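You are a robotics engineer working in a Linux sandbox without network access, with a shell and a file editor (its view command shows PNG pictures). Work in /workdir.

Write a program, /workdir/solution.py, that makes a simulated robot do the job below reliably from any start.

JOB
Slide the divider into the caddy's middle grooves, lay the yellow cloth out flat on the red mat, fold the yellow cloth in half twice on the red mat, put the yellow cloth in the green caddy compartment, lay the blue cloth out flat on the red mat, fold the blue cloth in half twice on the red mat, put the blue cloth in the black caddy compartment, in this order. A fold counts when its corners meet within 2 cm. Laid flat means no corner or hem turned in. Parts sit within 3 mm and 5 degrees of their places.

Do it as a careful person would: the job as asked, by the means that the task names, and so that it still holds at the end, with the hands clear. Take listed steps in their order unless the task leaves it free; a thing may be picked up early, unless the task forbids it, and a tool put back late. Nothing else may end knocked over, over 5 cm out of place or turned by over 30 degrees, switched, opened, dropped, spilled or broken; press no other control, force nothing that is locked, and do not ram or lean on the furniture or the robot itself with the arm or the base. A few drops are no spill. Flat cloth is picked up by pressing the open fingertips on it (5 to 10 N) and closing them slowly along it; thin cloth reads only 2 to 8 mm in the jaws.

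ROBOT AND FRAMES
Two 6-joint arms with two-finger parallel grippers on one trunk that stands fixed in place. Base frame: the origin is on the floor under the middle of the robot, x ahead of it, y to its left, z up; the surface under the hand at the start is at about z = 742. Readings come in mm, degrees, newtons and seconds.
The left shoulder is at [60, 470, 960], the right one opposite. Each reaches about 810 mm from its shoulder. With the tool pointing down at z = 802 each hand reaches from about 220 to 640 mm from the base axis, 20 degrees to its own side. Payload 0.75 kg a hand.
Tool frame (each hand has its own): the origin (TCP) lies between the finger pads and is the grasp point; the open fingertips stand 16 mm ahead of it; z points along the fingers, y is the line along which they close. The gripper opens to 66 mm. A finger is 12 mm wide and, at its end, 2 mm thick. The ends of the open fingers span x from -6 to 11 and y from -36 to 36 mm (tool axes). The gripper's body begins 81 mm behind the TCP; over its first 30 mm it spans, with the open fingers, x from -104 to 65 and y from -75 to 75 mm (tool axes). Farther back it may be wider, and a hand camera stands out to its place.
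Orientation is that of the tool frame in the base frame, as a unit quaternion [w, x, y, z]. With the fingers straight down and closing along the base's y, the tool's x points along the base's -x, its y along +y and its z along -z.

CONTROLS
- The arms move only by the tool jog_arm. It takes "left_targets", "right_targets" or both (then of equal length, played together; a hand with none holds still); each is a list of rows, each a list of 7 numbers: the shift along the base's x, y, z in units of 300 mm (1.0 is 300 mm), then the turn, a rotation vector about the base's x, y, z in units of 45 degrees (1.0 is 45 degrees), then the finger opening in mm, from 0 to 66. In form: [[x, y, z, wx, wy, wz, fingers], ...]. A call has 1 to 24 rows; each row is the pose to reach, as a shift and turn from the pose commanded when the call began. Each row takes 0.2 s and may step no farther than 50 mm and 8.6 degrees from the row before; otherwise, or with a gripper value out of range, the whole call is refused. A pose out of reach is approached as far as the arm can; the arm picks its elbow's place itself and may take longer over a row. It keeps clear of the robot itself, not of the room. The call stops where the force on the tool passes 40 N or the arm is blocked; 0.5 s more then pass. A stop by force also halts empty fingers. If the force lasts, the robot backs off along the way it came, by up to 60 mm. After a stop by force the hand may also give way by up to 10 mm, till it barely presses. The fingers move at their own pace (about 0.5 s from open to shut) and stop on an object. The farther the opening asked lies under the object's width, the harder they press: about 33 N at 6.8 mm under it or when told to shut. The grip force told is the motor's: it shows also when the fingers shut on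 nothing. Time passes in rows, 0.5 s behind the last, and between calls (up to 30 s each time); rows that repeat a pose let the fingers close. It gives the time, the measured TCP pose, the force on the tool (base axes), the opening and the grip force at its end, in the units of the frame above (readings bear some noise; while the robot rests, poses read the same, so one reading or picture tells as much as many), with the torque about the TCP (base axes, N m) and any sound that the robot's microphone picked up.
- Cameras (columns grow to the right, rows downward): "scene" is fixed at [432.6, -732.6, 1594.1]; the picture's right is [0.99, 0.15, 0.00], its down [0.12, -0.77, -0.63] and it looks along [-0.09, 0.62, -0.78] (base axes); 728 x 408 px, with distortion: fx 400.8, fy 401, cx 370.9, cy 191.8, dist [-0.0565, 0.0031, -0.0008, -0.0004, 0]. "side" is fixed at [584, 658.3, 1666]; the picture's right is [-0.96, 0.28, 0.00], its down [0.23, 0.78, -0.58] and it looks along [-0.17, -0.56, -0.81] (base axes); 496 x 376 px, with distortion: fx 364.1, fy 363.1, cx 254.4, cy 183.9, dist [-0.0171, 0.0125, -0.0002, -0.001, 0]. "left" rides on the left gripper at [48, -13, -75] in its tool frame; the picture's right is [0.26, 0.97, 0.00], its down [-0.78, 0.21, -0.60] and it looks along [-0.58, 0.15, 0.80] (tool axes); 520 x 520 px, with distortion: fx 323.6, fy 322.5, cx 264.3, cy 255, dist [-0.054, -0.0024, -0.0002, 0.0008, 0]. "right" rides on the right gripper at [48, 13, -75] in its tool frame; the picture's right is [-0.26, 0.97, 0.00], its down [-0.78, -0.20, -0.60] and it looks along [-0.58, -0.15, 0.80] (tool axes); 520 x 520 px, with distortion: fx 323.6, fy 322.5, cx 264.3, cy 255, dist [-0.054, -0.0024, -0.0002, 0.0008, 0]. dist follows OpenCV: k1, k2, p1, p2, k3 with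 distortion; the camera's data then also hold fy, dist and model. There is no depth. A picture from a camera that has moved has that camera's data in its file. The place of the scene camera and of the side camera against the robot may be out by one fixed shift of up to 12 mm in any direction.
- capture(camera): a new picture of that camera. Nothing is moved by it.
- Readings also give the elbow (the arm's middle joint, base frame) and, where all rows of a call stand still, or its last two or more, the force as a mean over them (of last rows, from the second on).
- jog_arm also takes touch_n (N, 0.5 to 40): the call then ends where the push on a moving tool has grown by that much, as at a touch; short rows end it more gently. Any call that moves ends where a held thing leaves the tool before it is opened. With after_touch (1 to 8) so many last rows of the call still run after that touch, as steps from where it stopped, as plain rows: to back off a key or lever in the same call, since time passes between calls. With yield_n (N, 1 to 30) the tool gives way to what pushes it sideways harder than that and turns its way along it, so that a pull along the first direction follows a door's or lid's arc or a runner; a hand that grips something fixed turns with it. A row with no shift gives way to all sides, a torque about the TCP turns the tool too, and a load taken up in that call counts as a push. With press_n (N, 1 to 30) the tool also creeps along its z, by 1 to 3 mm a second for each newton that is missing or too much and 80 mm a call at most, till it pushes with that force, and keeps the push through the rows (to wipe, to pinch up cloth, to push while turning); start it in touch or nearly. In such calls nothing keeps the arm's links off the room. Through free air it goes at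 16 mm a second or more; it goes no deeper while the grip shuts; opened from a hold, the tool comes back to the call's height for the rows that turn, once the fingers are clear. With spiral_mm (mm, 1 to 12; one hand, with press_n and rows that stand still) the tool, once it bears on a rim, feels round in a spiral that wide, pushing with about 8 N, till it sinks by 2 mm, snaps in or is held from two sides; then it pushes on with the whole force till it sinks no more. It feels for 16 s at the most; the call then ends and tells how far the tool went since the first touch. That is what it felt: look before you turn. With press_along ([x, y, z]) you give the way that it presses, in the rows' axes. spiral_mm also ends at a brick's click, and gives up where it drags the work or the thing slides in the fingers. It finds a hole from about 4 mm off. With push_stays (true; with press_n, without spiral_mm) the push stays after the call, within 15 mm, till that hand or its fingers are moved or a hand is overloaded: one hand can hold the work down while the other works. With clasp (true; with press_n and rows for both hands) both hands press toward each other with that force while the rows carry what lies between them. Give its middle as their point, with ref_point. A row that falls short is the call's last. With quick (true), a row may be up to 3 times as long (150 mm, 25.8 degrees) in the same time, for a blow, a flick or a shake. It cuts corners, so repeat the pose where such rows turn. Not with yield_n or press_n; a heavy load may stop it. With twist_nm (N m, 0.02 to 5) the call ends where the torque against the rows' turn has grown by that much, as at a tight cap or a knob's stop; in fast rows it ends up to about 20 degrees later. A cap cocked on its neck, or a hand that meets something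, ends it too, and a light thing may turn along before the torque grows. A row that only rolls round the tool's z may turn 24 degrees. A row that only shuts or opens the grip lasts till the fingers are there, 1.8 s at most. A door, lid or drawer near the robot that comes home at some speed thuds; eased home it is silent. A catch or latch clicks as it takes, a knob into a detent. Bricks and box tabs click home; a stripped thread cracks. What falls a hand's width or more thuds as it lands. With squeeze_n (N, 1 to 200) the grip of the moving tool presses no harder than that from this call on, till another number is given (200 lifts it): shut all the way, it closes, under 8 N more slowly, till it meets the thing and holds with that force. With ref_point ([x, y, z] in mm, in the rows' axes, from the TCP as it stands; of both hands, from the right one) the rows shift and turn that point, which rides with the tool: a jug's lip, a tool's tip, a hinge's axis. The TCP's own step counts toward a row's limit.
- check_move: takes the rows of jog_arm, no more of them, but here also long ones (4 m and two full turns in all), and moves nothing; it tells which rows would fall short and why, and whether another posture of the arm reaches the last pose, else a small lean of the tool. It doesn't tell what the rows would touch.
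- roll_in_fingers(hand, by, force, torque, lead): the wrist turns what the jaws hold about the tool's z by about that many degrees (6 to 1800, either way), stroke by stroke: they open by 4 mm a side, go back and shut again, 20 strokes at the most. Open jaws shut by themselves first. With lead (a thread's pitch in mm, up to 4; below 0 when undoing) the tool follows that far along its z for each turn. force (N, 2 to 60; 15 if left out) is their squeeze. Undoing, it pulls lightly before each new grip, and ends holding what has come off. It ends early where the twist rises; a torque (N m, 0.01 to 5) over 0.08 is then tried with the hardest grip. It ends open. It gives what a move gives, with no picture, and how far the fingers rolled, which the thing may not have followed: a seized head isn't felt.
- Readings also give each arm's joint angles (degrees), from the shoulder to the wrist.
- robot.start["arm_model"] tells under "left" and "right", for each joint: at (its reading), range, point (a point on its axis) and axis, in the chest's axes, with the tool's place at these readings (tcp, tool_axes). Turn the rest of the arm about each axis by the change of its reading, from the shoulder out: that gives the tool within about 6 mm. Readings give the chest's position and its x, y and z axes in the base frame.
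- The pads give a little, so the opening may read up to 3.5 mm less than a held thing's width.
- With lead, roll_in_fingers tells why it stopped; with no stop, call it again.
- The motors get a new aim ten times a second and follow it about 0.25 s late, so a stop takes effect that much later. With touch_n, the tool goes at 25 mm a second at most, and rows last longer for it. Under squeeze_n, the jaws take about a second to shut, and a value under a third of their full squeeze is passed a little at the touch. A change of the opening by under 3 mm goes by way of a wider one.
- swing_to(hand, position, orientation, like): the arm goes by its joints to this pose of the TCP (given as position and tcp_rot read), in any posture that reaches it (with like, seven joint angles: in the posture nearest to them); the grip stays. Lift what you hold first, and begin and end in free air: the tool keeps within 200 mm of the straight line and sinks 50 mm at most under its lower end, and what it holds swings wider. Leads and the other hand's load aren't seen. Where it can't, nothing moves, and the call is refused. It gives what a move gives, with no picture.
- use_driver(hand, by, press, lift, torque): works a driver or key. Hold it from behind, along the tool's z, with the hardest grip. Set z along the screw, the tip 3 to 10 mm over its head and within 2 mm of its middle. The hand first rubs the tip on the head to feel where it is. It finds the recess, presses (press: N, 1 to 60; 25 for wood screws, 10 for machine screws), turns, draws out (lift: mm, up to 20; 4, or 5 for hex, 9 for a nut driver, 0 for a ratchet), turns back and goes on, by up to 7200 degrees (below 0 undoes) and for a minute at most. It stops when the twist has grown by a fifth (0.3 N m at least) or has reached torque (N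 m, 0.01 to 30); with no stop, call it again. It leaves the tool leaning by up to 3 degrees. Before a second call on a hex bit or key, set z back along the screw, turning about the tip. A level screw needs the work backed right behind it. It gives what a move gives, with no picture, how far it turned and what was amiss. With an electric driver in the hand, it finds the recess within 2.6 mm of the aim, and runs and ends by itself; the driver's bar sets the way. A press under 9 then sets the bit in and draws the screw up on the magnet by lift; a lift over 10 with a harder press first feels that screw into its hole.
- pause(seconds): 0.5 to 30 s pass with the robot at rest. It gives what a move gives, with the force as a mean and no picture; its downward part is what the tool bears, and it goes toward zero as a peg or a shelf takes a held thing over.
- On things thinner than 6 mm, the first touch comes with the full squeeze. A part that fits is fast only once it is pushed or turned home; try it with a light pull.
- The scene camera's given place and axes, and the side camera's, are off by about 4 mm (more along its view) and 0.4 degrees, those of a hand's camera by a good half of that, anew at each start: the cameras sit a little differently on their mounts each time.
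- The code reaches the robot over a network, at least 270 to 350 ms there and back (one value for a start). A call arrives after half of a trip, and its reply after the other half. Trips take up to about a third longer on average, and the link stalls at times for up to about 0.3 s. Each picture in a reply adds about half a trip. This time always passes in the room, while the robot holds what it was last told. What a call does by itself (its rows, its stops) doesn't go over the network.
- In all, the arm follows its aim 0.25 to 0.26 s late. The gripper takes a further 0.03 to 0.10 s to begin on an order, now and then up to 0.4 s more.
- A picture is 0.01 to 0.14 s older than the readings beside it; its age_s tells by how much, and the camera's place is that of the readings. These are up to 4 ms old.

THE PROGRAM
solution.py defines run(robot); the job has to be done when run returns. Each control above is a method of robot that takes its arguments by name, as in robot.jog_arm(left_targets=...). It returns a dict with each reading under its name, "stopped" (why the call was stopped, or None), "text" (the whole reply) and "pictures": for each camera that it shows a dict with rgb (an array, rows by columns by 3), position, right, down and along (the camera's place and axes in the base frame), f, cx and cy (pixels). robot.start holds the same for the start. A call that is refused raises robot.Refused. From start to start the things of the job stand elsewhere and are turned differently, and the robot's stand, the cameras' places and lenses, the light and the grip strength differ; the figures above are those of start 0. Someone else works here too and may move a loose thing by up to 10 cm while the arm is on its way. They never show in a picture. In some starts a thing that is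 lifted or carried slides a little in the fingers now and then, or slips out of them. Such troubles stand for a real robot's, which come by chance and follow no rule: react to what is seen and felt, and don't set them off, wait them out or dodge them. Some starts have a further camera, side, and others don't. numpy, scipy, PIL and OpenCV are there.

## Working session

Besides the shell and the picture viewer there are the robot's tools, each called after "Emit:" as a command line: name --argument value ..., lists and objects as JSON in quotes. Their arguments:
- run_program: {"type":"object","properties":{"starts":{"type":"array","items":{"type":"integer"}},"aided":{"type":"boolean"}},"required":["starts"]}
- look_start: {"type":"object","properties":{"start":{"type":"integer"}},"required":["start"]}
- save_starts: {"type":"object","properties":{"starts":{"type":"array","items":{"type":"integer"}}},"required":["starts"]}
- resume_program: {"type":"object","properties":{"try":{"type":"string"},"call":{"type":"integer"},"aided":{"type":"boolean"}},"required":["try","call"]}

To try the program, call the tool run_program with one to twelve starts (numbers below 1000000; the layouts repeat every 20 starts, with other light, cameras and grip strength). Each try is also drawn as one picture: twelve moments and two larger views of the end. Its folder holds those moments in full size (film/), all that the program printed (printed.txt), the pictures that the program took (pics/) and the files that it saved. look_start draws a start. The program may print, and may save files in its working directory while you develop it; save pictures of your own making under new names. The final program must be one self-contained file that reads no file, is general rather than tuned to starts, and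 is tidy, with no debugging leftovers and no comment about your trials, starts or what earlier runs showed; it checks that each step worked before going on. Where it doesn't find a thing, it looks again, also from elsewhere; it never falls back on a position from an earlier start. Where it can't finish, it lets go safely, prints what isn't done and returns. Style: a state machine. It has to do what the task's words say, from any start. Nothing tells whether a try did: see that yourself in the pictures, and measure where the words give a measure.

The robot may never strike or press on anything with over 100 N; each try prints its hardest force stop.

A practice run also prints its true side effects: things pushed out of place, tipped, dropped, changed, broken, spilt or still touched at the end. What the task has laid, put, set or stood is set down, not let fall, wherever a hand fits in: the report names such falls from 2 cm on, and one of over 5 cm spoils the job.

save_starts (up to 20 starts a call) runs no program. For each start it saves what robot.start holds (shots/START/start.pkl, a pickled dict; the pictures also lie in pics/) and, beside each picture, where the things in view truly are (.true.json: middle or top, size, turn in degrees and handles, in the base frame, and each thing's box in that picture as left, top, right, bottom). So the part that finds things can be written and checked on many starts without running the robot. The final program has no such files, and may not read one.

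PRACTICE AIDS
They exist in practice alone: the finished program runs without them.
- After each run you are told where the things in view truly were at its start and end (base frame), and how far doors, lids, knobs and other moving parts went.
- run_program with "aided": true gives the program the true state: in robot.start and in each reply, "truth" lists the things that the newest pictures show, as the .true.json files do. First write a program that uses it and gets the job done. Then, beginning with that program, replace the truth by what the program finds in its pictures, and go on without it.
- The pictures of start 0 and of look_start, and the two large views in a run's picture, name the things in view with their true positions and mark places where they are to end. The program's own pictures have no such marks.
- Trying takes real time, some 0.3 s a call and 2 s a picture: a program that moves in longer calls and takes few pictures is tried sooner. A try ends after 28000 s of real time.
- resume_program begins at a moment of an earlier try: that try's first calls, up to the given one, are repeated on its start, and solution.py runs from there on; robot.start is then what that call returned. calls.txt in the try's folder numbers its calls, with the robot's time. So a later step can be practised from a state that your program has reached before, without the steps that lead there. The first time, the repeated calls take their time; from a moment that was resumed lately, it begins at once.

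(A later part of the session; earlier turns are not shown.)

```bash
cd /workdir; cat src/a_geometry.py src/b_view.py src/c_arm.py
```

```text
import math
import re

import cv2
import numpy as np
from scipy import ndimage, optimize
from scipy.spatial.transform import Rotation

HANDS = ("left", "right")
SIDE = {"left": 1.0, "right": -1.0}
OTHER = {"left": "right", "right": "left"}
UP = np.array([0.0, 0.0, 1.0])

TABLE_Z = 740.0
MAT_Z = 742.0
MAT_HALF = np.array([210.0, 200.0])
FINGERTIP = np.array([2.0, 0.0, 16.0])
OPEN = 66.0


# ---------------------------------------------------------------- geometry

def unit(v):
    v = np.asarray(v, float)
    return v / (np.linalg.norm(v) + 1e-12)


def length(v):
    return float(np.linalg.norm(v))


def wrap(degrees, period=360.0):
    return (degrees + period / 2) % period - period / 2


def heading(v):
    return math.degrees(math.atan2(v[1], v[0]))


def toward(degrees):
    return np.array([math.cos(math.radians(degrees)), math.sin(math.radians(degrees))])


def left_of(v):
    return np.array([-v[1], v[0]])


def at(xy, z):
    return np.array([xy[0], xy[1], z], float)


def turn(vector):
    """Rotation matrix of a rotation vector in degrees."""
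    return cv2.Rodrigues(np.radians(np.asarray(vector, float)))[0]


def turn_vector(matrix):
    return np.degrees(cv2.Rodrigues(np.ascontiguousarray(matrix))[0].ravel())


def tool(yaw=0.0, lean=0.0, lean_to=None):
    """Fingers down, the camera looking toward yaw, the fingertips leaning toward lean_to."""
    way = toward(yaw if lean_to is None else lean_to)
    return turn([lean * way[1], -lean * way[0], 0]) @ turn([0, 0, yaw]) @ np.diag([-1.0, 1.0, -1.0])


class Frame:
    """A place and a heading on the table."""

    def __init__(self, origin, yaw):
        self.origin = np.array(origin[:2], float)
        self.yaw = float(yaw)
        self.axes = np.array([toward(yaw), toward(yaw + 90)])

    def world(self, local):
        return self.origin + np.asarray(local, float) @ self.axes

    def local(self, world):
        return (np.asarray(world, float)[..., :2] - self.origin) @ self.axes.T

    def points(self, local):
        local = np.atleast_2d(np.asarray(local, float))
        return np.c_[self.world(local[:, :2]), local[:, 2]]


# ---------------------------------------------------------------- pictures

def disc(radius):
    return cv2.getStructuringElement(cv2.MORPH_ELLIPSE, (2 * radius + 1, 2 * radius + 1))


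def morph(mask, operation, radius):
    return cv2.morphologyEx(mask.astype(np.uint8), operation, disc(radius)) > 0


def largest_part(mask):
    labels, count = ndimage.label(mask)
    return labels == 1 + np.bincount(labels.ravel())[1:].argmax() if count else mask


class Colours:
    """Log ratios of red and of blue to green, and the brightness."""

    def __init__(self, red, blue, bright):
        self.red, self.blue, self.bright = red, blue, bright

    def is_mat(self):
        return (self.red > 0.42) & (self.blue > -0.26) & (self.blue < 0.2) & (self.bright > 38)

    def is_table(self):
        return (np.abs(self.red) < 0.16) & (np.abs(self.blue) < 0.14) & (self.bright > 72)

    def is_yellow(self):
        return (self.blue < -0.8) & (self.red < 0.55) & (self.red > 0.05) & (self.bright > 35)

    def is_blue(self):
        return (self.blue > 0.13) & (self.red < -0.08) & (self.bright > 34)

    def is_green(self):
        return (self.red < -0.17) & (self.blue < -0.1) & (self.bright > 35)

    def is_brown(self, low, high):
        """Whether the hue lies in a range, on a scale from red at 0 to yellow at 1."""
        red, blue = np.exp(self.red), np.exp(self.blue)
        hue = (1 - blue) / np.maximum(red - blue, 1e-3)
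        return (hue > low) & (hue < high) & (self.red - self.blue > 0.3) & (self.bright > 30)


class View(Colours):
    """A picture, its camera's pose, and its colours freed of the camera's cast."""

    MAT_TINT = np.array([0.70, -0.04])

    def __init__(self, picture, cast=None):
        self.rgb = np.asarray(picture["rgb"]).astype(np.float32)
        self.height, self.width = self.rgb.shape[:2]
        self.position = np.array(picture["position"], float)
        axes = np.array([picture["right"], picture["down"], picture["along"]], float)
        self.axes = Rotation.from_matrix(axes).as_matrix()
        self.focal = np.array([picture["f"], picture.get("fy", picture["f"])], float)
        self.centre = np.array([picture["cx"], picture["cy"]], float)
        self.dist = np.array(picture.get("dist", np.zeros(5)), float)
        smooth = cv2.GaussianBlur(self.rgb, (0, 0), 0.8) + 2.0
        tint = np.log(smooth[..., [0, 2]] / smooth[..., [1]])
        mat = (tint[..., 0] > 0.48) & (np.abs(tint[..., 1] + 0.12) < 0.22) & (smooth[..., 0] > 60)
        self.cast = np.median(tint[mat], axis=0) - self.MAT_TINT if cast is None and mat.sum() > 3000 else cast
        tint -= (0.03, -0.08) if self.cast is None else self.cast
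        super().__init__(tint[..., 0], tint[..., 1], smooth.max(axis=2))
        self.clear = np.pad(np.ones((self.height - 6, self.width - 6), np.uint8), 3)

    def project(self, points):
        local = (np.atleast_2d(points) - self.position) @ self.axes.T
        depth = np.maximum(local[:, 2], 1.0)
        x, y = local[:, 0] / depth, local[:, 1] / depth
        k1, k2, p1, p2, k3 = self.dist
        r2 = np.minimum(x * x + y * y, 3.0)
        radial = 1 + r2 * (k1 + r2 * (k2 + r2 * k3))
        u = x * radial + 2 * p1 * x * y + p2 * (r2 + 2 * x * x)
        v = y * radial + p1 * (r2 + 2 * y * y) + 2 * p2 * x * y
        pixels = np.c_[u, v] * self.focal + self.centre
        pixels[(local[:, 2] < 1.0) | (r2 >= 3.0)] = -1e4
        return pixels

    def local_rays(self, pixels):
        matrix = np.array([[self.focal[0], 0, self.centre[0]], [0, self.focal[1], self.centre[1]], [0, 0, 1]])
        flat = cv2.undistortPoints(np.asarray(pixels, float).reshape(-1, 1, 2), matrix, self.dist).reshape(-1, 2)
        return np.c_[flat, np.ones(len(flat))]

    def on_plane(self, pixels, z):
        rays = self.local_rays(pixels) @ self.axes
        reach = (z - self.position[2]) / np.minimum(rays[:, 2], -1e-3)
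        return self.position[:2] + rays[:, :2] * reach[:, None]

    def inside(self, pixels, margin=0):
        return ((pixels >= margin) & (pixels <= [self.width - 1 - margin, self.height - 1 - margin])).all(axis=-1)

    def sample(self, image, pixels):
        pixels = np.asarray(pixels, float)
        return ndimage.map_coordinates(image, [pixels[..., 1], pixels[..., 0]], order=1, mode="nearest")

    def correct(self, shift, turned, pivot):
        """Move the camera with a rigid motion about a pivot."""
        self.position = pivot + shift + turned @ (self.position - pivot)
        self.axes = self.axes @ turned.T

    def colours_at(self, points):
        """The colours seen at a grid of points, black where the picture does not show them."""
        pixels = self.project(points.reshape(-1, 3)).astype(np.float32).reshape(*points.shape[:2], 2)
        return Colours(*(cv2.remap(layer.astype(np.float32), pixels, None, cv2.INTER_LINEAR)
                         for layer in (self.red, self.blue, self.bright * self.clear)))

    def blank_out(self, points):
        """Disregard the part of the picture that a convex body with these corners covers."""
        local = (points - self.position) @ self.axes.T
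        pixels = local[:, :2] / np.maximum(local[:, 2:], 3) * self.focal + self.centre
        cv2.fillConvexPoly(self.clear, cv2.convexHull(np.clip(pixels, -3000, 3000).astype(np.int32)), 0)

    def edge_offsets(self, pixels, outward):
        """How far outward from these pixels, to a fraction, one colour gives way to another."""
        steps = np.arange(-3.5, 3.6, 0.5)
        line = pixels[:, None] + steps[None, :, None] * outward[:, None]
        colours = np.stack([self.sample(self.rgb[..., k], line) for k in range(3)], axis=-1)
        inner = colours[:, :2].mean(axis=1, keepdims=True)
        change = colours[:, -2:].mean(axis=1, keepdims=True) - inner
        share = ((colours - inner) * change).sum(axis=-1) / np.maximum((change ** 2).sum(axis=-1), 100)
        return steps[-1] + 0.25 - 0.5 * np.clip(share, 0, 1).sum(axis=1)

    def sharpness_at(self, points):
        """Pixels to the square millimetre of a level surface."""
        way = points - self.position
        distance = np.linalg.norm(way, axis=-1)
        return (self.focal[0] / distance) ** 2 * np.abs(way[..., 2]) / distance


def mat_border(view):
    """Pixels, to a fraction, where the mat ends and the bare table begins."""
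    mask = cv2.morphologyEx(view.is_mat().astype(np.uint8), cv2.MORPH_OPEN, np.ones((3, 3), np.uint8))
    outlines, _ = cv2.findContours(mask, cv2.RETR_LIST, cv2.CHAIN_APPROX_NONE)
    outlines = [o[::2, 0] for o in outlines if len(o) > 40]
    if not outlines:
        return np.zeros((0, 2))
    pixels = np.vstack(outlines).astype(float)
    pixels = pixels[view.inside(pixels, 7)]
    soft = cv2.GaussianBlur(mask.astype(np.float32), (0, 0), 2.5)
    outward = -np.c_[view.sample(cv2.Sobel(soft, cv2.CV_32F, 1, 0), pixels),
                     view.sample(cv2.Sobel(soft, cv2.CV_32F, 0, 1), pixels)]
    outward /= np.linalg.norm(outward, axis=1, keepdims=True) + 1e-9
    table = view.is_table().astype(np.float32)
    keep = (view.sample(table, pixels + 4 * outward) > 0.9) & (view.sample(table, pixels + 6 * outward) > 0.9)
    pixels, outward = pixels[keep], outward[keep]
    steps = np.arange(-3.5, 4.6, 0.5)
    green = view.sample(view.rgb[..., 1], pixels[:, None] + steps[None, :, None] * outward[:, None])
    inner, outer = green[:, :2].mean(axis=1, keepdims=True), green[:, -2:].mean(axis=1, keepdims=True)
    share = np.clip((green - inner) / np.maximum(outer - inner, 10), 0, 1)
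    offset = steps[-1] + 0.25 - 0.5 * share.sum(axis=1)
    return pixels + offset[:, None] * outward


def mat_misfit(mat, position, rays):
    """Angles in degrees by which rays miss the nearest edge of the mat, and the edges' numbers."""
    camera = mat.local(position)
    misses, gaps = [], []
    for axis, sign in ((0, 1), (0, -1), (1, 1), (1, -1)):
        z = TABLE_Z if sign * camera[axis] > MAT_HALF[axis] else MAT_Z
        point = at(mat.origin + sign * MAT_HALF[axis] * mat.axes[axis], z)
        normal = unit(np.cross(at(mat.axes[1 - axis], 0), point - position))
        spot = mat.local(position + rays * ((z - position[2]) / np.minimum(rays[:, 2], -1e-3))[:, None])
        misses.append(np.degrees(rays @ normal))
        gaps.append(np.hypot(spot[:, axis] - sign * MAT_HALF[axis],
                             np.maximum(np.abs(spot[:, 1 - axis]) - MAT_HALF[1 - axis], 0)))
    edge = np.argmin(gaps, axis=0)
    return np.array(misses)[edge, np.arange(len(rays))], edge


def fit_to_mat(view, mat, pivot, shift_sd, turn_sd):
    """The rigid motion that lays a camera's sight of the mat's edges onto the mat, with its covariance."""
    pixels = mat_border(view)
    if len(pixels) < 25:
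        return None
    rays = view.local_rays(pixels) @ view.axes
    rays /= np.linalg.norm(rays, axis=1, keepdims=True)
    prior = 1 / np.r_[np.broadcast_to(shift_sd, 3), np.broadcast_to(turn_sd, 3)]

    def misses(x):
        turned = turn(x[3:])
        return mat_misfit(mat, pivot + x[:3] + turned @ (view.position - pivot), rays @ turned.T)[0]

    x = np.zeros(6)
    for scale in (4.0, 2.0, 1.0, 0.5, 0.25, 0.15, 0.15):
        miss = misses(x)
        weight = 1 / (1 + (miss / scale) ** 2) / max(scale, 0.3)
        slope = np.column_stack([(misses(x + 1e-3 * step) - miss) / 1e-3 for step in np.eye(6)])
        slope[np.abs(slope).max(axis=1) > 5] = 0
        slope *= weight[:, None]
        information = slope.T @ slope + np.diag(prior ** 2)
        x -= np.linalg.solve(information, slope.T @ (miss * weight) + prior ** 2 * x)
    if np.mean(np.abs(misses(x)) < 0.3) < 0.5:
        return None
    return x, np.linalg.inv(information)


def find_mat(view):
    """The mat's middle and heading from a fixed camera's picture, or None."""
    labels, count = ndimage.label(ndimage.binary_opening(view.is_mat(), iterations=2))
    rows, columns = np.nonzero(labels)
    if len(rows) < 500:
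        return None
    spots = view.on_plane(np.c_[columns, rows], MAT_Z)
    within_reach = (np.abs(spots - [450, 0]) < [400, 450]).all(axis=1)
    if within_reach.sum() < 500:
        return None
    largest = np.bincount(labels[rows, columns][within_reach]).argmax()
    spots = spots[labels[rows, columns] == largest]
    rays = view.local_rays(mat_border(view)) @ view.axes
    rays /= np.linalg.norm(rays, axis=1, keepdims=True)
    box = cv2.minAreaRect(spots.astype(np.float32))
    x = np.array([*box[0], wrap(box[2], 90)])
    for scale in (1.5, 0.4):
        x = optimize.least_squares(lambda x: mat_misfit(Frame(x[:2], x[2]), view.position, rays)[0], x,
                                   loss="cauchy", f_scale=scale, x_scale=[3, 3, 1]).x
    mat = Frame(x[:2], x[2])
    miss, edge = mat_misfit(mat, view.position, rays)
    seen = np.bincount(edge[np.abs(miss) < 0.4], minlength=4) >= 8
    return mat if seen.sum() >= 3 else None


# ---------------------------------------------------------------- arms

FINGER_PARTS = np.array([[(x, y, z) for z, xs, ys in part for x in xs for y in ys] for part in (
    ((17, (-8, 9), (-1.5, 4)), (-50, (-18, 24), (-1, 30))), ((-32, (-15, 21), (8, 60)), (-62, (-20, 26), (0, 60))))])


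class Pose:
    """A hand's place, its heading about the vertical, the lean of its fingers and their opening."""

    def __init__(self, position, yaw, lean=(0.0, 0.0), grip=None):
        self.position = np.array(position, float)
        self.yaw = float(yaw)
        self.lean = np.array(lean, float)
        self.grip = grip

    @classmethod
    def of(cls, position, matrix, near_yaw):
        fingers = matrix[:, 2]
        lean = unit(fingers[:2]) * math.degrees(math.acos(np.clip(-fingers[2], -1, 1)))
        upright = turn([-lean[1], lean[0], 0]) @ matrix
        return cls(position, near_yaw + wrap(heading(-upright[:2, 0]) - near_yaw), lean)

    @property
    def matrix(self):
        return tool(self.yaw, length(self.lean), heading(self.lean))

    @property
    def tip(self):
        return self.position + self.matrix @ FINGERTIP

    def but(self, position=None, yaw=None, lean=None, grip=None, by=(0, 0, 0)):
        return Pose((self.position if position is None else position) + np.asarray(by, float),
                    self.yaw if yaw is None else yaw, self.lean if lean is None else lean,
                    self.grip if grip is None else grip)

    def with_tip_at(self, tip):
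        return self.but(by=np.asarray(tip, float) - self.tip)

    def blend(self, other, share):
        return Pose(self.position + share * (other.position - self.position),
                    self.yaw + share * (other.yaw - self.yaw), self.lean + share * (other.lean - self.lean),
                    self.grip + share * (other.grip - self.grip))


class Arm:
    """One arm's geometry, and a model of how far its readings lie from the truth.

    The model holds six joint offsets, a shift of the base and the hand camera's seat. It is learnt
    from the edges of the mat in the hand camera's pictures.
    """

    SPAN = 588.0
    PRIOR = np.r_[1.0, 0.5, 0.6, 2.5, 1.6, 2.2, 10.0, 10.0, 2.0, 2.6, 1.5, 2.6, 0.2, 0.2, 0.1]
    BALLS = np.array([[0, 50, -98, 33], [0, -50, -98, 33], [-80, 0, -85, 33], [-40, 0, -110, 25], [45, 0, -88, 27],
                      [0, 0, -105, 40], [0, 0, -150, 42], [0, 25, -50, 25], [0, -25, -50, 25], [0, 0, -5, 30]])
    SLACK = np.diag([0.4, 0.4, 0.4, 0.05, 0.05, 0.05]) ** 2

    def __init__(self, hand, start):
        model = start["arm_model"][hand]
        points = np.array(model["point"], float)
        self.hand = hand
        self.shoulder = points[1] + start["chest position"]
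        self.upper = length(points[3] - points[1])
        self.fore = length(points[5] - points[3])
        self.wrist_to_tcp = length(np.array(model["tcp"]) - points[5])
        self.grip = OPEN
        self.information = np.diag(self.PRIOR ** -2.0)
        self.evidence = np.zeros(len(self.PRIOR))
        self.errors = np.zeros(len(self.PRIOR))

    def radial(self, position):
        return heading(np.asarray(position)[:2] - self.shoulder[:2])

    def within_turn(self, position, yaw):
        """The heading nearest to this one that the wrist reaches there without going round."""
        radial = self.radial(position)
        return float(np.clip(yaw, radial - 165, radial + 165))

    def elbow_for(self, wrists):
        """Where the elbow stands, upward, for wrists at these places."""
        way = wrists - self.shoulder
        flat = np.linalg.norm(way[..., :2], axis=-1, keepdims=True)
        span = np.clip(np.linalg.norm(way, axis=-1, keepdims=True), 50, self.upper + self.fore - 1)
        rise = (np.arctan2(way[..., 2:], flat)
                + np.arccos((self.upper ** 2 + span ** 2 - self.fore ** 2) / (2 * self.upper * span)))
        return self.shoulder + self.upper * (np.cos(rise) * way * [1, 1, 0] / flat + np.sin(rise) * UP)

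    def bulk(self, pose):
        """Middles and radii of balls that fill the gripper and the forearm."""
        matrix = pose.matrix
        wrist = pose.position - self.wrist_to_tcp * matrix[:, 2]
        forearm = np.linspace(wrist, self.elbow_for(wrist), 7)
        return np.vstack([pose.position + self.BALLS[:, :3] @ matrix.T, forearm]), np.r_[self.BALLS[:, 3], [48] * 7]

    def joint_axes(self, pose):
        fingers = pose.matrix[:, 2]
        wrist = pose.position - self.wrist_to_tcp * fingers
        elbow = self.elbow_for(wrist)
        across = unit(np.cross(UP, wrist - self.shoulder))
        forearm = unit(wrist - elbow)
        return [(UP, self.shoulder), (across, self.shoulder), (across, elbow),
                (forearm, wrist), (unit(np.cross(forearm, fingers)), wrist), (fingers, wrist)]

    def least_lean(self, read, way, most):
        """How much farther a pose has to lean that way for the arm to reach it, or None."""
        extra = np.arange(0, most, 1.0)
        leans = np.radians(read.lean + extra[:, None] * way)
        sizes = np.linalg.norm(leans, axis=1, keepdims=True) + 1e-9
        fingers = np.c_[leans / sizes * np.sin(sizes), -np.cos(sizes)]
        wrists = read.tip - (self.wrist_to_tcp + FINGERTIP[2]) * fingers
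        elbows = self.elbow_for(wrists)
        forearms = (wrists - elbows) / self.fore
        across = np.cross(UP, unit(read.tip - self.shoulder))
        fits = ((np.linalg.norm(wrists - self.shoulder, axis=1) < self.SPAN)
                & (elbows[:, 2] > self.shoulder[2] + 0.22 * self.upper)
                & (np.cross(forearms, fingers) @ across > 0.17) & ((forearms * fingers).sum(axis=1) > -0.5))
        return float(extra[fits.argmax()]) if fits.any() else None

    def within_reach(self, read):
        out = toward(self.radial(read.tip))
        extra = self.least_lean(read, out, 95)
        return read.but(lean=read.lean + extra * out).with_tip_at(read.tip) if extra else read

    def leaning(self, tip, yaw, level=False, least=0.0, grip=None):
        """The most upright pose with the fingertips there, or None; if level, both are at one height."""
        out = toward(self.radial(tip))
        way = toward(yaw) * np.sign(toward(yaw) @ out + 1e-9) if level else out
        pose = Pose(tip, yaw, least * way, grip).with_tip_at(tip)
        extra = self.least_lean(self.read_of(pose), way, 38 - least if level else 95)
        return None if extra is None else pose.but(lean=(least + extra + min(extra, 2)) * way).with_tip_at(tip)

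    def aiming(self, target, yaw, tilt, distance):
        """A pose whose camera has a point clear of the fingers, on a line of sight so far off the vertical."""
        pose = Pose(target, yaw, (tilt - 13) * toward(yaw), OPEN)
        sight = at(math.sin(math.radians(tilt)) * toward(yaw), -math.cos(math.radians(tilt)))
        return pose.but(by=-distance * sight - pose.matrix @ [48, 0, -75])

    def error_terms(self, pose, camera=None):
        """How each of the model's numbers shifts and turns the tool, or else its camera, about the TCP."""
        terms = np.zeros((6, len(self.PRIOR)))
        for k, (axis, point) in enumerate(self.joint_axes(pose)):
            terms[:, k] = np.r_[np.radians(np.cross(axis, pose.position - point)), axis]
        terms[:3, 6:9] = np.eye(3)
        if camera is not None:
            terms[:3, 9:12] = pose.matrix
            for k, axis in enumerate(pose.matrix.T):
                terms[:, 12 + k] = np.r_[np.radians(np.cross(axis, pose.position - camera)), axis]
        return terms

    def _moved(self, pose, sign):
        error = sign * self.error_terms(pose) @ self.errors
        return Pose.of(pose.position + error[:3], turn(error[3:]) @ pose.matrix, pose.yaw).but(grip=pose.grip)

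    def true_of(self, read):
        return self._moved(read, 1)

    def read_of(self, true):
        return self._moved(true, -1)

    def learn(self, view, read, mat):
        fit = fit_to_mat(view, mat, read.position, 20.0, 6.0)
        if fit is None:
            return False
        terms = self.error_terms(read, view.position)
        noise = 0.2 * fit[1] + self.SLACK
        surprise = fit[0] - terms @ self.errors
        spread = noise + terms @ np.linalg.solve(self.information, terms.T)
        if surprise @ np.linalg.solve(spread, surprise) > 60:
            return False
        self.information += terms.T @ np.linalg.solve(noise, terms)
        self.evidence += terms.T @ np.linalg.solve(noise, fit[0])
        self.errors = np.linalg.solve(self.information, self.evidence)
        return True

    def place_camera(self, view, read):
        error = self.error_terms(read, view.position) @ self.errors
        view.correct(error[:3], turn(error[3:]), read.position)


class Rig:
    """The robot: moves given as true poses, and pictures with true camera poses."""

    def __init__(self, robot):
        self.robot = robot
        self.reading = robot.start
        self.arms = {hand: Arm(hand, robot.start) for hand in HANDS}
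        self.fixed = {name: None for name in ("scene", "side") if name in robot.start["pictures"]}
        self.casts = {}

    def read(self, hand):
        w, x, y, z = self.reading[hand + "_tcp_rot"]
        position = np.array(self.reading[hand + "_position"], float)
        pose = Pose.of(position, Rotation.from_quat([x, y, z, w]).as_matrix(), self.arms[hand].radial(position))
        return pose.but(grip=self.arms[hand].grip)

    def pose(self, hand):
        return self.arms[hand].true_of(self.read(hand))

    def opening(self, hand):
        return float(self.reading[hand + "_opening"])

    def clearance(self, poses):
        """The gap between the two grippers and forearms; a hand with no pose given stays as it is."""
        (left, left_radii), (right, right_radii) = (self.arms[hand].bulk(poses.get(hand) or self.pose(hand))
                                                    for hand in HANDS)
        return float((np.linalg.norm(left[:, None] - right, axis=2) - left_radii[:, None] - right_radii).min())

    def park(self, hand):
        """Take a hand up and out to its own side."""
        now = self.pose(hand)
        parked = Pose([350, SIDE[hand] * 400, 1050], -SIDE[hand] * 45)
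        return self.move({hand: [now.but(by=UP * max(0, 900 - now.position[2])), parked]})

    def untangle(self, hand):
        """Swing an arm whose wrist has flipped over back to its usual posture."""
        joints = self.reading[hand + "_joint angles"]
        if abs(joints[4]) < 100 and joints[5] > -5:
            return
        self.move({hand: self.pose(hand).but(by=80 * UP)})
        x, y, z, w = Rotation.from_matrix(tool(-SIDE[hand] * 45)).as_quat()
        self.reading = self.robot.swing_to(hand=hand, position=[380.0, SIDE[hand] * 300, 1020.0],
                                           orientation=[w, x, y, z], like=[28, 0, 0, 100, 0, 80, -17])

    def picture(self, camera):
        view = View(self.robot.capture(camera=camera)["pictures"][camera], self.casts.get(camera))
        self.casts[camera] = view.cast
        return view

    def look(self, camera, learn_from=None):
        view = self.picture(camera)
        if camera in HANDS:
            if learn_from is not None:
                self.arms[camera].learn(view, self.read(camera), learn_from)
            self.arms[camera].place_camera(view, self.read(camera))
            pose = self.pose(camera)
            for part in FINGER_PARTS + [0, self.opening(camera) / 2, 0]:
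                for side in (1, -1):
                    view.blank_out(pose.position + part * [1, side, 1] @ pose.matrix.T)
        elif self.fixed[camera] is not None:
            view.correct(self.fixed[camera][:3], turn(self.fixed[camera][3:]), view.position)
        return view

    def calibrate(self, mat):
        """Learn from the mat's edges where the hands and all the cameras truly are."""
        for x, y, z, yaw, lean in ((-150, 170, 900, -35, 0), (-40, 200, 880, -70, 24), (170, 210, 900, -135, 0),
                                   (50, 220, 960, -105, 0), (-110, 200, 1064, -62, 0)):
            self.move({hand: self.arms[hand].leaning(at(mat.world([x, y * side]), z), yaw * side, least=lean, grip=OPEN)
                       for hand, side in SIDE.items()})
            for hand in HANDS:
                self.look(hand, mat)
        for camera in self.fixed:
            view = self.picture(camera)
            fit = fit_to_mat(view, mat, view.position, 12.0, 0.5)
            self.fixed[camera] = fit and fit[0]

    def jog(self, rows, **options):
        """Play rows of poses as they are to be read, as shifts from the present readings."""
        targets = {}
        for hand, poses in rows.items():
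            now = self.read(hand)
            targets[hand + "_targets"] = [
                [*map(float, (pose.position - now.position) / 300),
                 *map(float, turn_vector(pose.matrix @ now.matrix.T) / 45), float(np.clip(pose.grip, 0, OPEN))]
                for pose in poses]
            self.arms[hand].grip = poses[-1].grip
        self.reading = self.robot.jog_arm(**targets, **options)
        return self.reading["stopped"]

    def rows_along(self, ways, step):
        """Rows that take the hands together through their true poses, leaning where the reach asks for it."""
        rows = [{hand: self.read(hand) for hand in ways}]
        for k in range(max(map(len, ways.values()))):
            goals = {}
            for hand, way in ways.items():
                goal = self.arms[hand].read_of(way[min(k, len(way) - 1)])
                radial = self.arms[hand].radial(goal.position)
                goals[hand] = goal.but(yaw=radial + wrap(goal.yaw - radial),
                                       grip=rows[-1][hand].grip if goal.grip is None else goal.grip)
            for row in steps_between(rows[-1], goals, step, 7.0):
                row = {hand: self.arms[hand].within_reach(pose) for hand, pose in row.items()}
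                rows += steps_between(rows[-1], row, 48.0, 8.0)
        return rows[1:]

    def move(self, ways, step=44.0, rest=0, **options):
        """Take the hands through their true poses. Gives why they stopped short, or None."""
        rows = self.rows_along({hand: way if isinstance(way, list) else [way] for hand, way in ways.items()}, step)
        gap = min(self.clearance({hand: self.arms[hand].true_of(pose) for hand, pose in row.items()}) for row in rows)
        idle = [hand for hand in HANDS if hand not in ways and self.arms[hand].grip > 0]
        if idle and gap < min(40, self.clearance({}) - 3):
            self.park(idle[0])
        elif gap < min(-12, self.clearance({}) - 3):
            return "the other arm is in the way"
        rows += rows[-1:] * rest
        for _ in range(len(rows) // 20 + 4):
            now = {hand: self.read(hand) for hand in ways}
            now = {hand: pose.but(yaw=rows[0][hand].yaw + wrap(pose.yaw - rows[0][hand].yaw))
                   for hand, pose in now.items()}
            rows = steps_between(now, rows[0], 49.0, 8.2) + rows[1:]
            stopped = self.jog({hand: [row[hand] for row in rows[:24]] for hand in ways}, **options)
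            cut = re.search(r"in row (\d+).*left the tool|out of reach.*?row (\d+)", self.reading["text"])
            if stopped and "left the tool" not in stopped:
                return stopped
            if cut and stopped and any(rows[0][hand].grip == rows[-1][hand].grip == 0 and not self.holds(hand)
                                       for hand in ways):
                return stopped
            rows = rows[int(cut.group(1) or cut.group(2)) if cut else 24:]
            if not rows:
                return None
        return "out of reach"

    def holds(self, hand):
        return self.arms[hand].grip == 0 and self.opening(hand) > 0.6 and self.squeeze(hand) > 1.0

    def squeeze(self, hand):
        return float(self.reading[hand + "_gripper_force"])


def steps_between(starts, goals, step, twist):
    """Even steps of the hands from one set of poses to another."""
    count = max(1, *(math.ceil(max(length(goals[hand].position - start.position) / step,
                                   math.hypot(goals[hand].yaw - start.yaw, length(goals[hand].lean - start.lean)) / twist))
                     for hand, start in starts.items()))
    return [{hand: start.blend(goals[hand], k / count) for hand, start in starts.items()} for k in range(1, count + 1)]
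```

```bash
cd /workdir; cat src/d1_cloth_sight.py; cat dev/flow.py dev/charts.py dev/show.py dev/flat.py dev/fake_states.py dev/lib.py
```

```text
# ---------------------------------------------------------------- the cloth as seen from above

class Chart:
    """Where a cloth lies, from several views, on a grid of millimetres in the mat's frame."""

    LOW = np.array([-270, -222])
    HIGH = np.array([330, 520])

    def __init__(self, mat, colour, views, z=MAT_Z + 1.5):
        self.mat = mat
        local = np.stack(np.meshgrid(*map(np.arange, self.LOW, self.HIGH), indexing="ij"), axis=-1)
        points = np.concatenate([mat.world(local), np.full((*local.shape[:2], 1), z)], axis=-1)
        on_mat = (np.abs(local) < MAT_HALF - 2).all(axis=-1)
        cloth_votes, bare_votes = np.zeros((2, *on_mat.shape))
        for view in views:
            seen = view.colours_at(points)
            cloth = self.cloth_in(seen, colour)
            other = seen.is_blue() if colour == "yellow" else seen.is_yellow()
            bare = ~cloth & (seen.is_mat() | other | (seen.is_table() & ~on_mat))
            weight = view.sharpness_at(points)
            cloth_votes += weight * cloth
            bare_votes += weight * bare
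        self.bare = bare_votes * 1.5 > cloth_votes
        self.mask = ndimage.binary_fill_holes(largest_part(morph(cloth_votes > bare_votes * 1.5, cv2.MORPH_OPEN, 2)))
        self.area = int(self.mask.sum())
        self.middle = mat.world(np.argwhere(self.mask).mean(axis=0) + self.LOW) if self.area else None

    @staticmethod
    def cloth_in(seen, colour):
        if colour == "yellow":
            core = morph(seen.is_yellow(), cv2.MORPH_OPEN, 2)
            return morph(core, cv2.MORPH_DILATE, 4) & (seen.blue < -0.55) & (seen.bright > 25)
        core = morph(morph(seen.is_blue(), cv2.MORPH_OPEN, 2), cv2.MORPH_CLOSE, 11) & ~seen.is_mat()
        rim = morph(core, cv2.MORPH_DILATE, 4) & morph(seen.is_mat(), cv2.MORPH_DILATE, 6)
        return core | (rim & (seen.red < 0.28) & (seen.bright > 50))

    def cells(self, xy):
        return np.moveaxis(self.mat.local(xy) - self.LOW, -1, 0)

    def covers(self, xy):
        return ndimage.map_coordinates(self.mask, self.cells(np.atleast_2d(xy)), order=0)

    def is_bare(self, xy):
        return ndimage.map_coordinates(self.bare, self.cells(np.atleast_2d(xy)), order=0)

    def has_left(self, earlier):
        """Whether the cloth has gone from where an earlier chart showed it."""
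        return (morph(earlier.mask, cv2.MORPH_ERODE, 15) & self.bare).sum() > 1200

    def outline(self):
        """Points a millimetre apart, anticlockwise, and whether bare ground is seen next to each."""
        contour = max(cv2.findContours(self.mask.astype(np.uint8), cv2.RETR_EXTERNAL, cv2.CHAIN_APPROX_NONE)[0], key=len)
        points = self.mat.world(contour[:, 0, ::-1] + self.LOW)
        if cv2.contourArea(points.astype(np.float32), oriented=True) < 0:
            points = points[::-1]
        points = ndimage.gaussian_filter1d(points, 1.5, axis=0, mode="wrap")
        points = np.vstack([points, points[:1]])
        run = np.r_[0, np.cumsum(np.linalg.norm(np.diff(points, axis=0), axis=1))]
        points = np.column_stack([np.interp(np.arange(run[-1]), run, points[:, k]) for k in (0, 1)])
        along = np.roll(points, -3, axis=0) - np.roll(points, 3, axis=0)
        outward = along[:, ::-1] * [1, -1] / np.linalg.norm(along, axis=1, keepdims=True)
        return points + 0.5 * outward, self.is_bare(points + 6 * outward)

    def corners(self):
        points, free = self.outline()
        ahead, behind = np.roll(points, -22, axis=0) - points, points - np.roll(points, 22, axis=0)
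        bend = wrap(np.degrees(np.arctan2(ahead[:, 1], ahead[:, 0]) - np.arctan2(behind[:, 1], behind[:, 0])))
        peaks = np.nonzero((bend > 35) & (bend == ndimage.maximum_filter1d(bend, 45, mode="wrap")))[0]
        return [Corner(np.roll(points, -k, axis=0), np.roll(free, -k)) for k in peaks]


def fit_line(points):
    middle = points.mean(axis=0)
    way = np.linalg.svd(points - middle, full_matrices=False)[2][0]
    way = way * np.sign(way @ (points[-1] - points[0]))
    return middle, way, float(np.std((points - middle) @ left_of(way)))


def meeting(point, way, other_point, other_way):
    return point + way * ((other_point - point) @ left_of(other_way)) / (way @ left_of(other_way) + 1e-9)


class Corner:
    """A point of the outline with the two edges that leave it; the cloth lies to the left of the first."""

    def __init__(self, points, free):
        sides = points, np.roll(points[::-1], 1, axis=0)
        lines = [fit_line(side[5:38]) for side in sides]
        self.edges = [line[1] for line in lines]
        self.angle = (heading(self.edges[1]) - heading(self.edges[0])) % 360
        crossing = meeting(*lines[0][:2], *lines[1][:2])
        self.bluntness = length(crossing - points[0]) + lines[0][2] + lines[1][2]
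        self.tip = crossing if length(crossing - points[0]) < 7 else points[0]
        self.inward = toward(heading(self.edges[0]) + self.angle / 2)
        self.free = float(np.r_[free[:38], free[-38:]].mean())
        self.runs = [self.straight_run(side) for side in sides]

    @staticmethod
    def straight_run(side):
        """The farthest point to which the outline keeps near a straight line."""
        end = 30
        for k in range(35, min(len(side) // 2, 420), 5):
            if np.abs((side[:k] - side[0]) @ left_of(unit(side[k] - side[0]))).max() > 4 + 0.025 * k:
                break
            end = k
        return side[end]

    @property
    def doubt(self):
        """Near zero for a true corner of the cloth that lies flat."""
        return abs(self.angle - 90) / 20 + self.bluntness / 4 + 4 * (1 - self.free)


class Quad:
    """The four-sided figure nearest to a cloth's outline; side k runs anticlockwise from corner k."""

    def __init__(self, chart):
        points, free = chart.outline()
        box = cv2.boxPoints(cv2.minAreaRect(points.astype(np.float32))).astype(float)
        if cv2.contourArea(box.astype(np.float32), oriented=True) < 0:
            box = box[::-1]
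        lines = [self.side_near(points, start, end) for start, end in zip(box, np.roll(box, -1, axis=0))]
        corners = np.array([meeting(*lines[k - 1], *lines[k]) for k in range(4)])
        self.corners = np.roll(corners, -int(np.argmin(corners[:, 0] + np.roll(corners[:, 0], -1))), axis=0)
        self.edges = np.roll(self.corners, -1, axis=0) - self.corners
        self.sides = np.linalg.norm(self.edges, axis=1)
        self.middles = self.corners + self.edges / 2
        self.missing = np.linalg.norm(points - self.corners[:, None], axis=2).min(axis=1)
        depths = [(points - corner) @ left_of(unit(edge)) for corner, edge in zip(self.corners, self.edges)]
        self.ragged = float(np.abs(np.min(depths, axis=0)).max())
        self.free = float(free.mean())

    @staticmethod
    def side_near(points, start, end):
        way = unit(end - start)
        share, depth = (points - start) @ way / length(end - start), (points - start) @ left_of(way)
        near = (np.abs(share - 0.5) < 0.42) & (depth < 0.4 * depth.max())
        return fit_line(points[near])[:2] if near.sum() > 10 else (start, way)


class Folded:
    """A folded cloth's four tips, numbered like a Quad's corners, and the middles of its edges."""

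    def __init__(self, chart):
        points, free = chart.outline()
        (x, y), self.size, angle = cv2.minAreaRect(points.astype(np.float32))
        ways = [toward(wrap(angle, 90) + 135 + 90 * k) for k in range(4)]
        places = [int(np.argmax(points @ way)) for way in ways]
        self.tips = points[places]
        self.sides = np.linalg.norm(np.roll(self.tips, -1, axis=0) - self.tips, axis=1)
        self.middles, self.inwards, self.bulges = [], [], []
        for start, end in zip(places, np.roll(places, -1)):
            edge = np.roll(points, -start, axis=0)[:(end - start) % len(points) + 1]
            along = unit(edge[-1] - edge[0])
            self.middles.append(edge[np.argmin(np.abs((edge - (edge[0] + edge[-1]) / 2) @ along))])
            self.inwards.append(left_of(along))
            self.bulges.append(float(np.abs((edge - edge[0]) @ left_of(along)).max()))
        self.free = float(free.mean())
import sys,re,glob
run=sys.argv[1]
ks=eval(sys.argv[2]) if len(sys.argv)>2 else sorted(int(d.split('start')[-1]) for d in glob.glob('/workdir/runs/%s_start*'%run))
for k in ks:
    out=[];last=None
    for l in open('/workdir/runs/%s_start%d/trace.txt'%(run,k)):
        if l.startswith('=='):
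            m=re.match(r'== (\w):(\S+) -> (\S+) t=(\d+) real=(\d+) ?(.*)',l)
            if not m: out.append(l[3:].strip()); continue
            name=m.group(2).replace('take_','').replace('inspect','I').replace('draw_out','draw').replace('neighbour','nb').replace('smooth','sm')
            out.append((m.group(1).upper()+': ' if m.group(1)!=last else '')+name+('('+m.group(6).strip()+')' if m.group(6).strip() else '')); last=m.group(1); t=m.group(4),m.group(5)
        elif 'Error' in l: out.append(l.strip())
    print(k,' '.join(out),'t=%s real=%s'%t)
import sys; sys.path.insert(0,'/workdir/dev')
from lib import *
import re
def pinches(run, state):
    """fingertip pairs where the hands came down in that state"""
    out=[]; lines=[l for l in open(run+'/trace.txt') if (' '+state+' ') in l and 'pinch' in l]
    for l in lines[1:2]:
        for m in re.finditer(r'\| (\w) tip\[([^\]]*)\] aim\S*.*? yaw(-?\d+).*? o([\d.]+)', l):
            tip=np.array(m.group(2).split(),float)[:2]; d=toward(float(m.group(3))+90)*float(m.group(4))/2
            out+= [tip+d, tip-d]
    ops=re.findall(r' o([\d.]+) g(\d+)', lines[-1]) if lines else []
    return out, ' '.join('%s/%s'%o for o in ops)
def chart_img(run, state, crop=(60,560,0,500), scale=0.62, sub='see', marks_from=None):
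    vs=[view_of(p) for k,p,r in caps(run) if r['tag'].startswith(state+' ') and re.search(sub, r['tag'])]
    if not vs: return None
    ch=Chart(mat_of(run),'yellow' if state[0]=='y' else 'blue',vs); marks,ops=pinches(run,marks_from or state)
    im=draw_chart(ch,vs,1.0,marks)
    im=im[crop[0]:crop[1], im.shape[1]-crop[3]:im.shape[1]-crop[2]].copy()
    cv2.putText(im,'%s %s %d %s'%(run.split('start')[-1],state[2:].replace('take_','')[:4]+state[-1],ch.area//1000,ops),(5,26),0,0.9,(255,255,255),2)
    return cv2.resize(im,None,fx=scale,fy=scale,interpolation=cv2.INTER_AREA)
def states(run): return [l.split()[1] for l in open(run+'/trace.txt') if l.startswith('==')]
if __name__=='__main__':
    ims=[]
    for k in eval(sys.argv[2]):
        run='/workdir/runs/%s_start%d'%(sys.argv[1],k)
        for st in states(run):
            if any(re.search(t,st) for t in sys.argv[3].split(',')):
                im=chart_img(run,st,scale=float(sys.argv[5]) if len(sys.argv)>5 else 0.62)
                if im is not None: ims.append(im)
    grid(ims,int(sys.argv[4]),'/workdir/pics/o.png')
import sys; sys.path.insert(0,'/workdir/dev')
from lib import *
def pics(run, pats, cams=None, half=330, centre=(450,20,880)):
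    out=[]
    for k,p,r in caps(run):
        if any(re.search(t, r['tag']) for t in pats) and (cams is None or k in cams):
            im=p['rgb'][:,:,::-1].copy()
            if k in('scene','side'):
                u,v=proj(p,[centre])[0]; h=int(half*p['f']/np.linalg.norm(np.array(centre)-p['position']))
                im=cv2.getRectSubPix(im,(2*h,2*h),(float(u),float(v))); im=cv2.resize(im,(520,520),interpolation=cv2.INTER_CUBIC)
            cv2.putText(im,'%s %s %s'%(run.split('start')[-1],k[:2],r['tag']),(5,28),0,0.95,(0,255,0),2)
            out.append(im)
    return out
import re
if __name__=='__main__':
    ims=[]
    for k in eval(sys.argv[2]):
        ims+=pics('/workdir/runs/%s_start%d'%(sys.argv[1],k),sys.argv[3].split(','),sys.argv[6].split(',') if len(sys.argv)>6 else None)
    grid(ims,int(sys.argv[4]),'/workdir/pics/o.png',int(sys.argv[5]))
import sys; sys.path.insert(0,'/workdir/dev')
from charts import *
# flat.py RUN "[starts]" stateRegex ncols halfx halfy mmPerPx [cam]: rectified view of one camera
ims=[]; hx,hy,res=map(float,sys.argv[5:8]); cams=sys.argv[8].split(',') if len(sys.argv)>8 else HANDS
for k in eval(sys.argv[2]):
    run='/workdir/runs/%s_start%d'%(sys.argv[1],k); C=caps(run)
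    for st in states(run):
        if not re.search(sys.argv[3],st): continue
        ps=[(c,p,r) for c,p,r in C if r['tag'].startswith(st+' ') and 'closeup' not in r['tag'] and c in HANDS]
        if not ps: continue
        z=751 if 'stow' in st else 744; mat=mat_of(run)
        ch=Chart(Frame(mat.world([0,-405]),0) if 'stow' in st else mat,'yellow' if st[0]=='y' else 'blue',[any_view(*x) for x in ps[:2]],z)
        if ch.area<3000: continue
        g=np.stack(np.meshgrid(np.arange(hx,-hx,-res),np.arange(hy,-hy,-res),indexing='ij'),-1)+ch.middle
        pts=np.concatenate([g,np.full((*g.shape[:2],1),z)],-1)
        for c,p,r in ps[:2]:
            if c not in cams: continue
            v=view_of(p); px=v.project(pts.reshape(-1,3)).astype(np.float32).reshape(*pts.shape[:2],2)
            im=np.clip(cv2.remap(v.rgb,px,None,cv2.INTER_CUBIC)[...,::-1]*1.15,0,255).astype(np.uint8).copy()
            cv2.line(im,(8,im.shape[0]-8),(8+int(20/res),im.shape[0]-8),(255,255,255),2)
            cv2.putText(im,'%d %s%s %s'%(k,st[0],st[-1],c[0]),(5,18),0,0.6,(0,255,0),2); ims.append(im)
grid(ims,int(sys.argv[4]),'/workdir/pics/o.png')
import sys; sys.path.insert(0,'/workdir/dev')
import fake, os
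for i in map(int, sys.argv[1:]):
    d='/tmp/fake_start%d'%i; os.makedirs(d,exist_ok=True); os.chdir(d)
    if os.path.exists('trace.txt'): os.remove('trace.txt')
    g={'__name__':'solution'}; exec(compile(open('/workdir/solution.py').read(),'/workdir/solution.py','exec'),g)
    np=g['np']; cv2=g['cv2']
    R=lambda x0,x1,y0,y1:[(x0,y0),(x1,y0),(x1,y1),(x0,y1)]
    once=R(-130,166,-40,108) if i%3 else R(-110,38,-148,148)
    once=R(-122,174,-60,88)
    shapes={'inspect1':R(-150,-20,250,380),'take_any1':R(-150,-20,250,380),'take_tail1':[(220,130),(-60,0),(-90,-100),(10,-130)],'take_tail2':[(220,-130),(-60,0),(-90,100),(10,130)][::-1],'take_neighbour1':[(-120,-160),(90,40),(-120,240)],
      'inspect2':R(-70,200,-145,145),'smooth1':R(-70,200,-145,145),'inspect3':R(-124,140,-148,148),'inspect4':R(-100,176,-148,148),'inspect5':[(-124,-148),(172,-148),(172,123),(147,148),(-124,148)],'inspect6':R(-124,172,-148,148),'fold_once1':R(-124,172,-148,148),'check_once1':once,'fold_twice1':once,'check_twice1':R(30,182,-60,88),'stow1':R(30,182,-60,88),'check_stowed1':R(-190,-10,-495,-305),'fetch1':R(-190,-10,-495,-305)}
    def init(c, mat, colour, views, z=0):
        c.mat = mat; m = np.zeros(c.HIGH - c.LOW, np.uint8); p=np.array(shapes.get(g['STATE'][0][2:],R(0,10,0,10)))+[400,0]-mat.origin-c.LOW
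        cv2.fillPoly(m,[p[:,::-1].round().astype(np.int32)],1); c.mask=m>0; c.bare = ~c.mask; c.area = c.mask.sum(); c.middle=mat.world(np.argwhere(c.mask).mean(axis=0) + c.LOW)
    g['Chart'].__init__=init
    def work(j): j.caddy=g['Caddy']([*j.mat.world([5,-405]),0,0,0]); j.green_side=-1; return True
    g['DividerJob'].work=work; g['ClothJob'].LIMITS['search']=1
    g['run'](fake.Fake(i)); print(); os.system('cut -c1-250 trace.txt | grep -E "%s"' % os.environ.get('G','==|Error'))
import glob
for _f in sorted(glob.glob('/workdir/src/*.py')):
    exec(compile(open(_f).read(), _f, 'exec'))
from tools import *
def qmat(q): return Rotation.from_quat([q[1], q[2], q[3], q[0]]).as_matrix()
def truth_of(i):
    d = {}
    for f in glob.glob(f'/workdir/shots/{i % 20}/pics/*.true.json'):
        for t in json.load(open(f))['things']: d[t['name']] = t
    return d
np.set_printoptions(suppress=True, precision=2, linewidth=170)
def view_of(p): return View(p, p.get('cast'))
def fix_casts(run):
    first = {}; out = caps(run)
    for k, p, r in out: p['cast'] = first.setdefault(k, p.get('cast'))
    return out
def draw_chart(ch, views, scale=0.6, marks=()):
    local = np.stack(np.meshgrid(*map(np.arange, ch.LOW, ch.HIGH), indexing="ij"), axis=-1)
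    pts = np.concatenate([ch.mat.world(local), np.full((*local.shape[:2], 1), 743.5)], axis=-1)
    acc = np.zeros((*pts.shape[:2], 3)); W = np.zeros(pts.shape[:2]) + 1e-12
    for v in views:
        px = v.project(pts.reshape(-1, 3)).astype(np.float32).reshape(*pts.shape[:2], 2)
        im = cv2.remap(v.rgb, px, None, cv2.INTER_CUBIC); c = v.colours_at(pts)
        good = (c.is_mat() | c.is_table() | c.is_blue() | (c.blue < -0.5) & (c.bright > 35) | (c.bright > 90))
        w = (v.sharpness_at(pts) * (0.02 * (c.bright > 0) + cv2.GaussianBlur(morph(good, cv2.MORPH_CLOSE, 4).astype(np.float32), (0, 0), 2))) ** 4
        acc += w[..., None] * im; W += w
    im = np.clip(acc / W[..., None] * 1.15, 0, 255).astype(np.uint8)[::-1, ::-1, ::-1].copy()
    def P(xy):
        c = ch.HIGH - 1 - ch.mat.local(xy); return (int(c[1]), int(c[0]))
    if ch.area > 500:
        o, free = ch.outline()
        for p, f in zip(o[::4], free[::4]): cv2.circle(im, P(p), 1, (0, 255, 0) if f else (255, 0, 255), -1)
        for c in ch.corners():
            cv2.circle(im, P(c.tip), 6, (255, 255, 255), 1); cv2.putText(im, '%.0f/%.1f' % (c.angle, c.doubt), P(c.tip - 12 * c.inward), 0, 0.55, (255, 255, 255), 2)
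    for m in marks: cv2.drawMarker(im, P(m), (255, 255, 0), 0, 14, 2)
    return cv2.resize(im, None, fx=scale, fy=scale, interpolation=cv2.INTER_AREA)
def mat_of(run):
    return Frame(**{k: v for k, v in pickle.load(open(sorted(glob.glob(run + '/cp_*.pkl'))[0], 'rb'))['mat'].items() if k != 'axes'})
def hand_view(p, r, hand):
    v = view_of(p); rd = r['reading']; raw = View(dict(p, **p['raw']))
    R = v.axes.T @ raw.axes; pos = v.position + R @ (np.array(rd[hand + '_position']) - raw.position); M = R @ qmat(rd[hand + '_tcp_rot'])
    for part in FINGER_PARTS + [0, rd[hand + '_opening'] / 2 - 1, 0]:
        for side in (1, -1): v.blank_out(pos + part * [1, side, 1] @ M.T)
    return v
def any_view(k, p, r): return hand_view(p, r, k) if k in HANDS else view_of(p)
```

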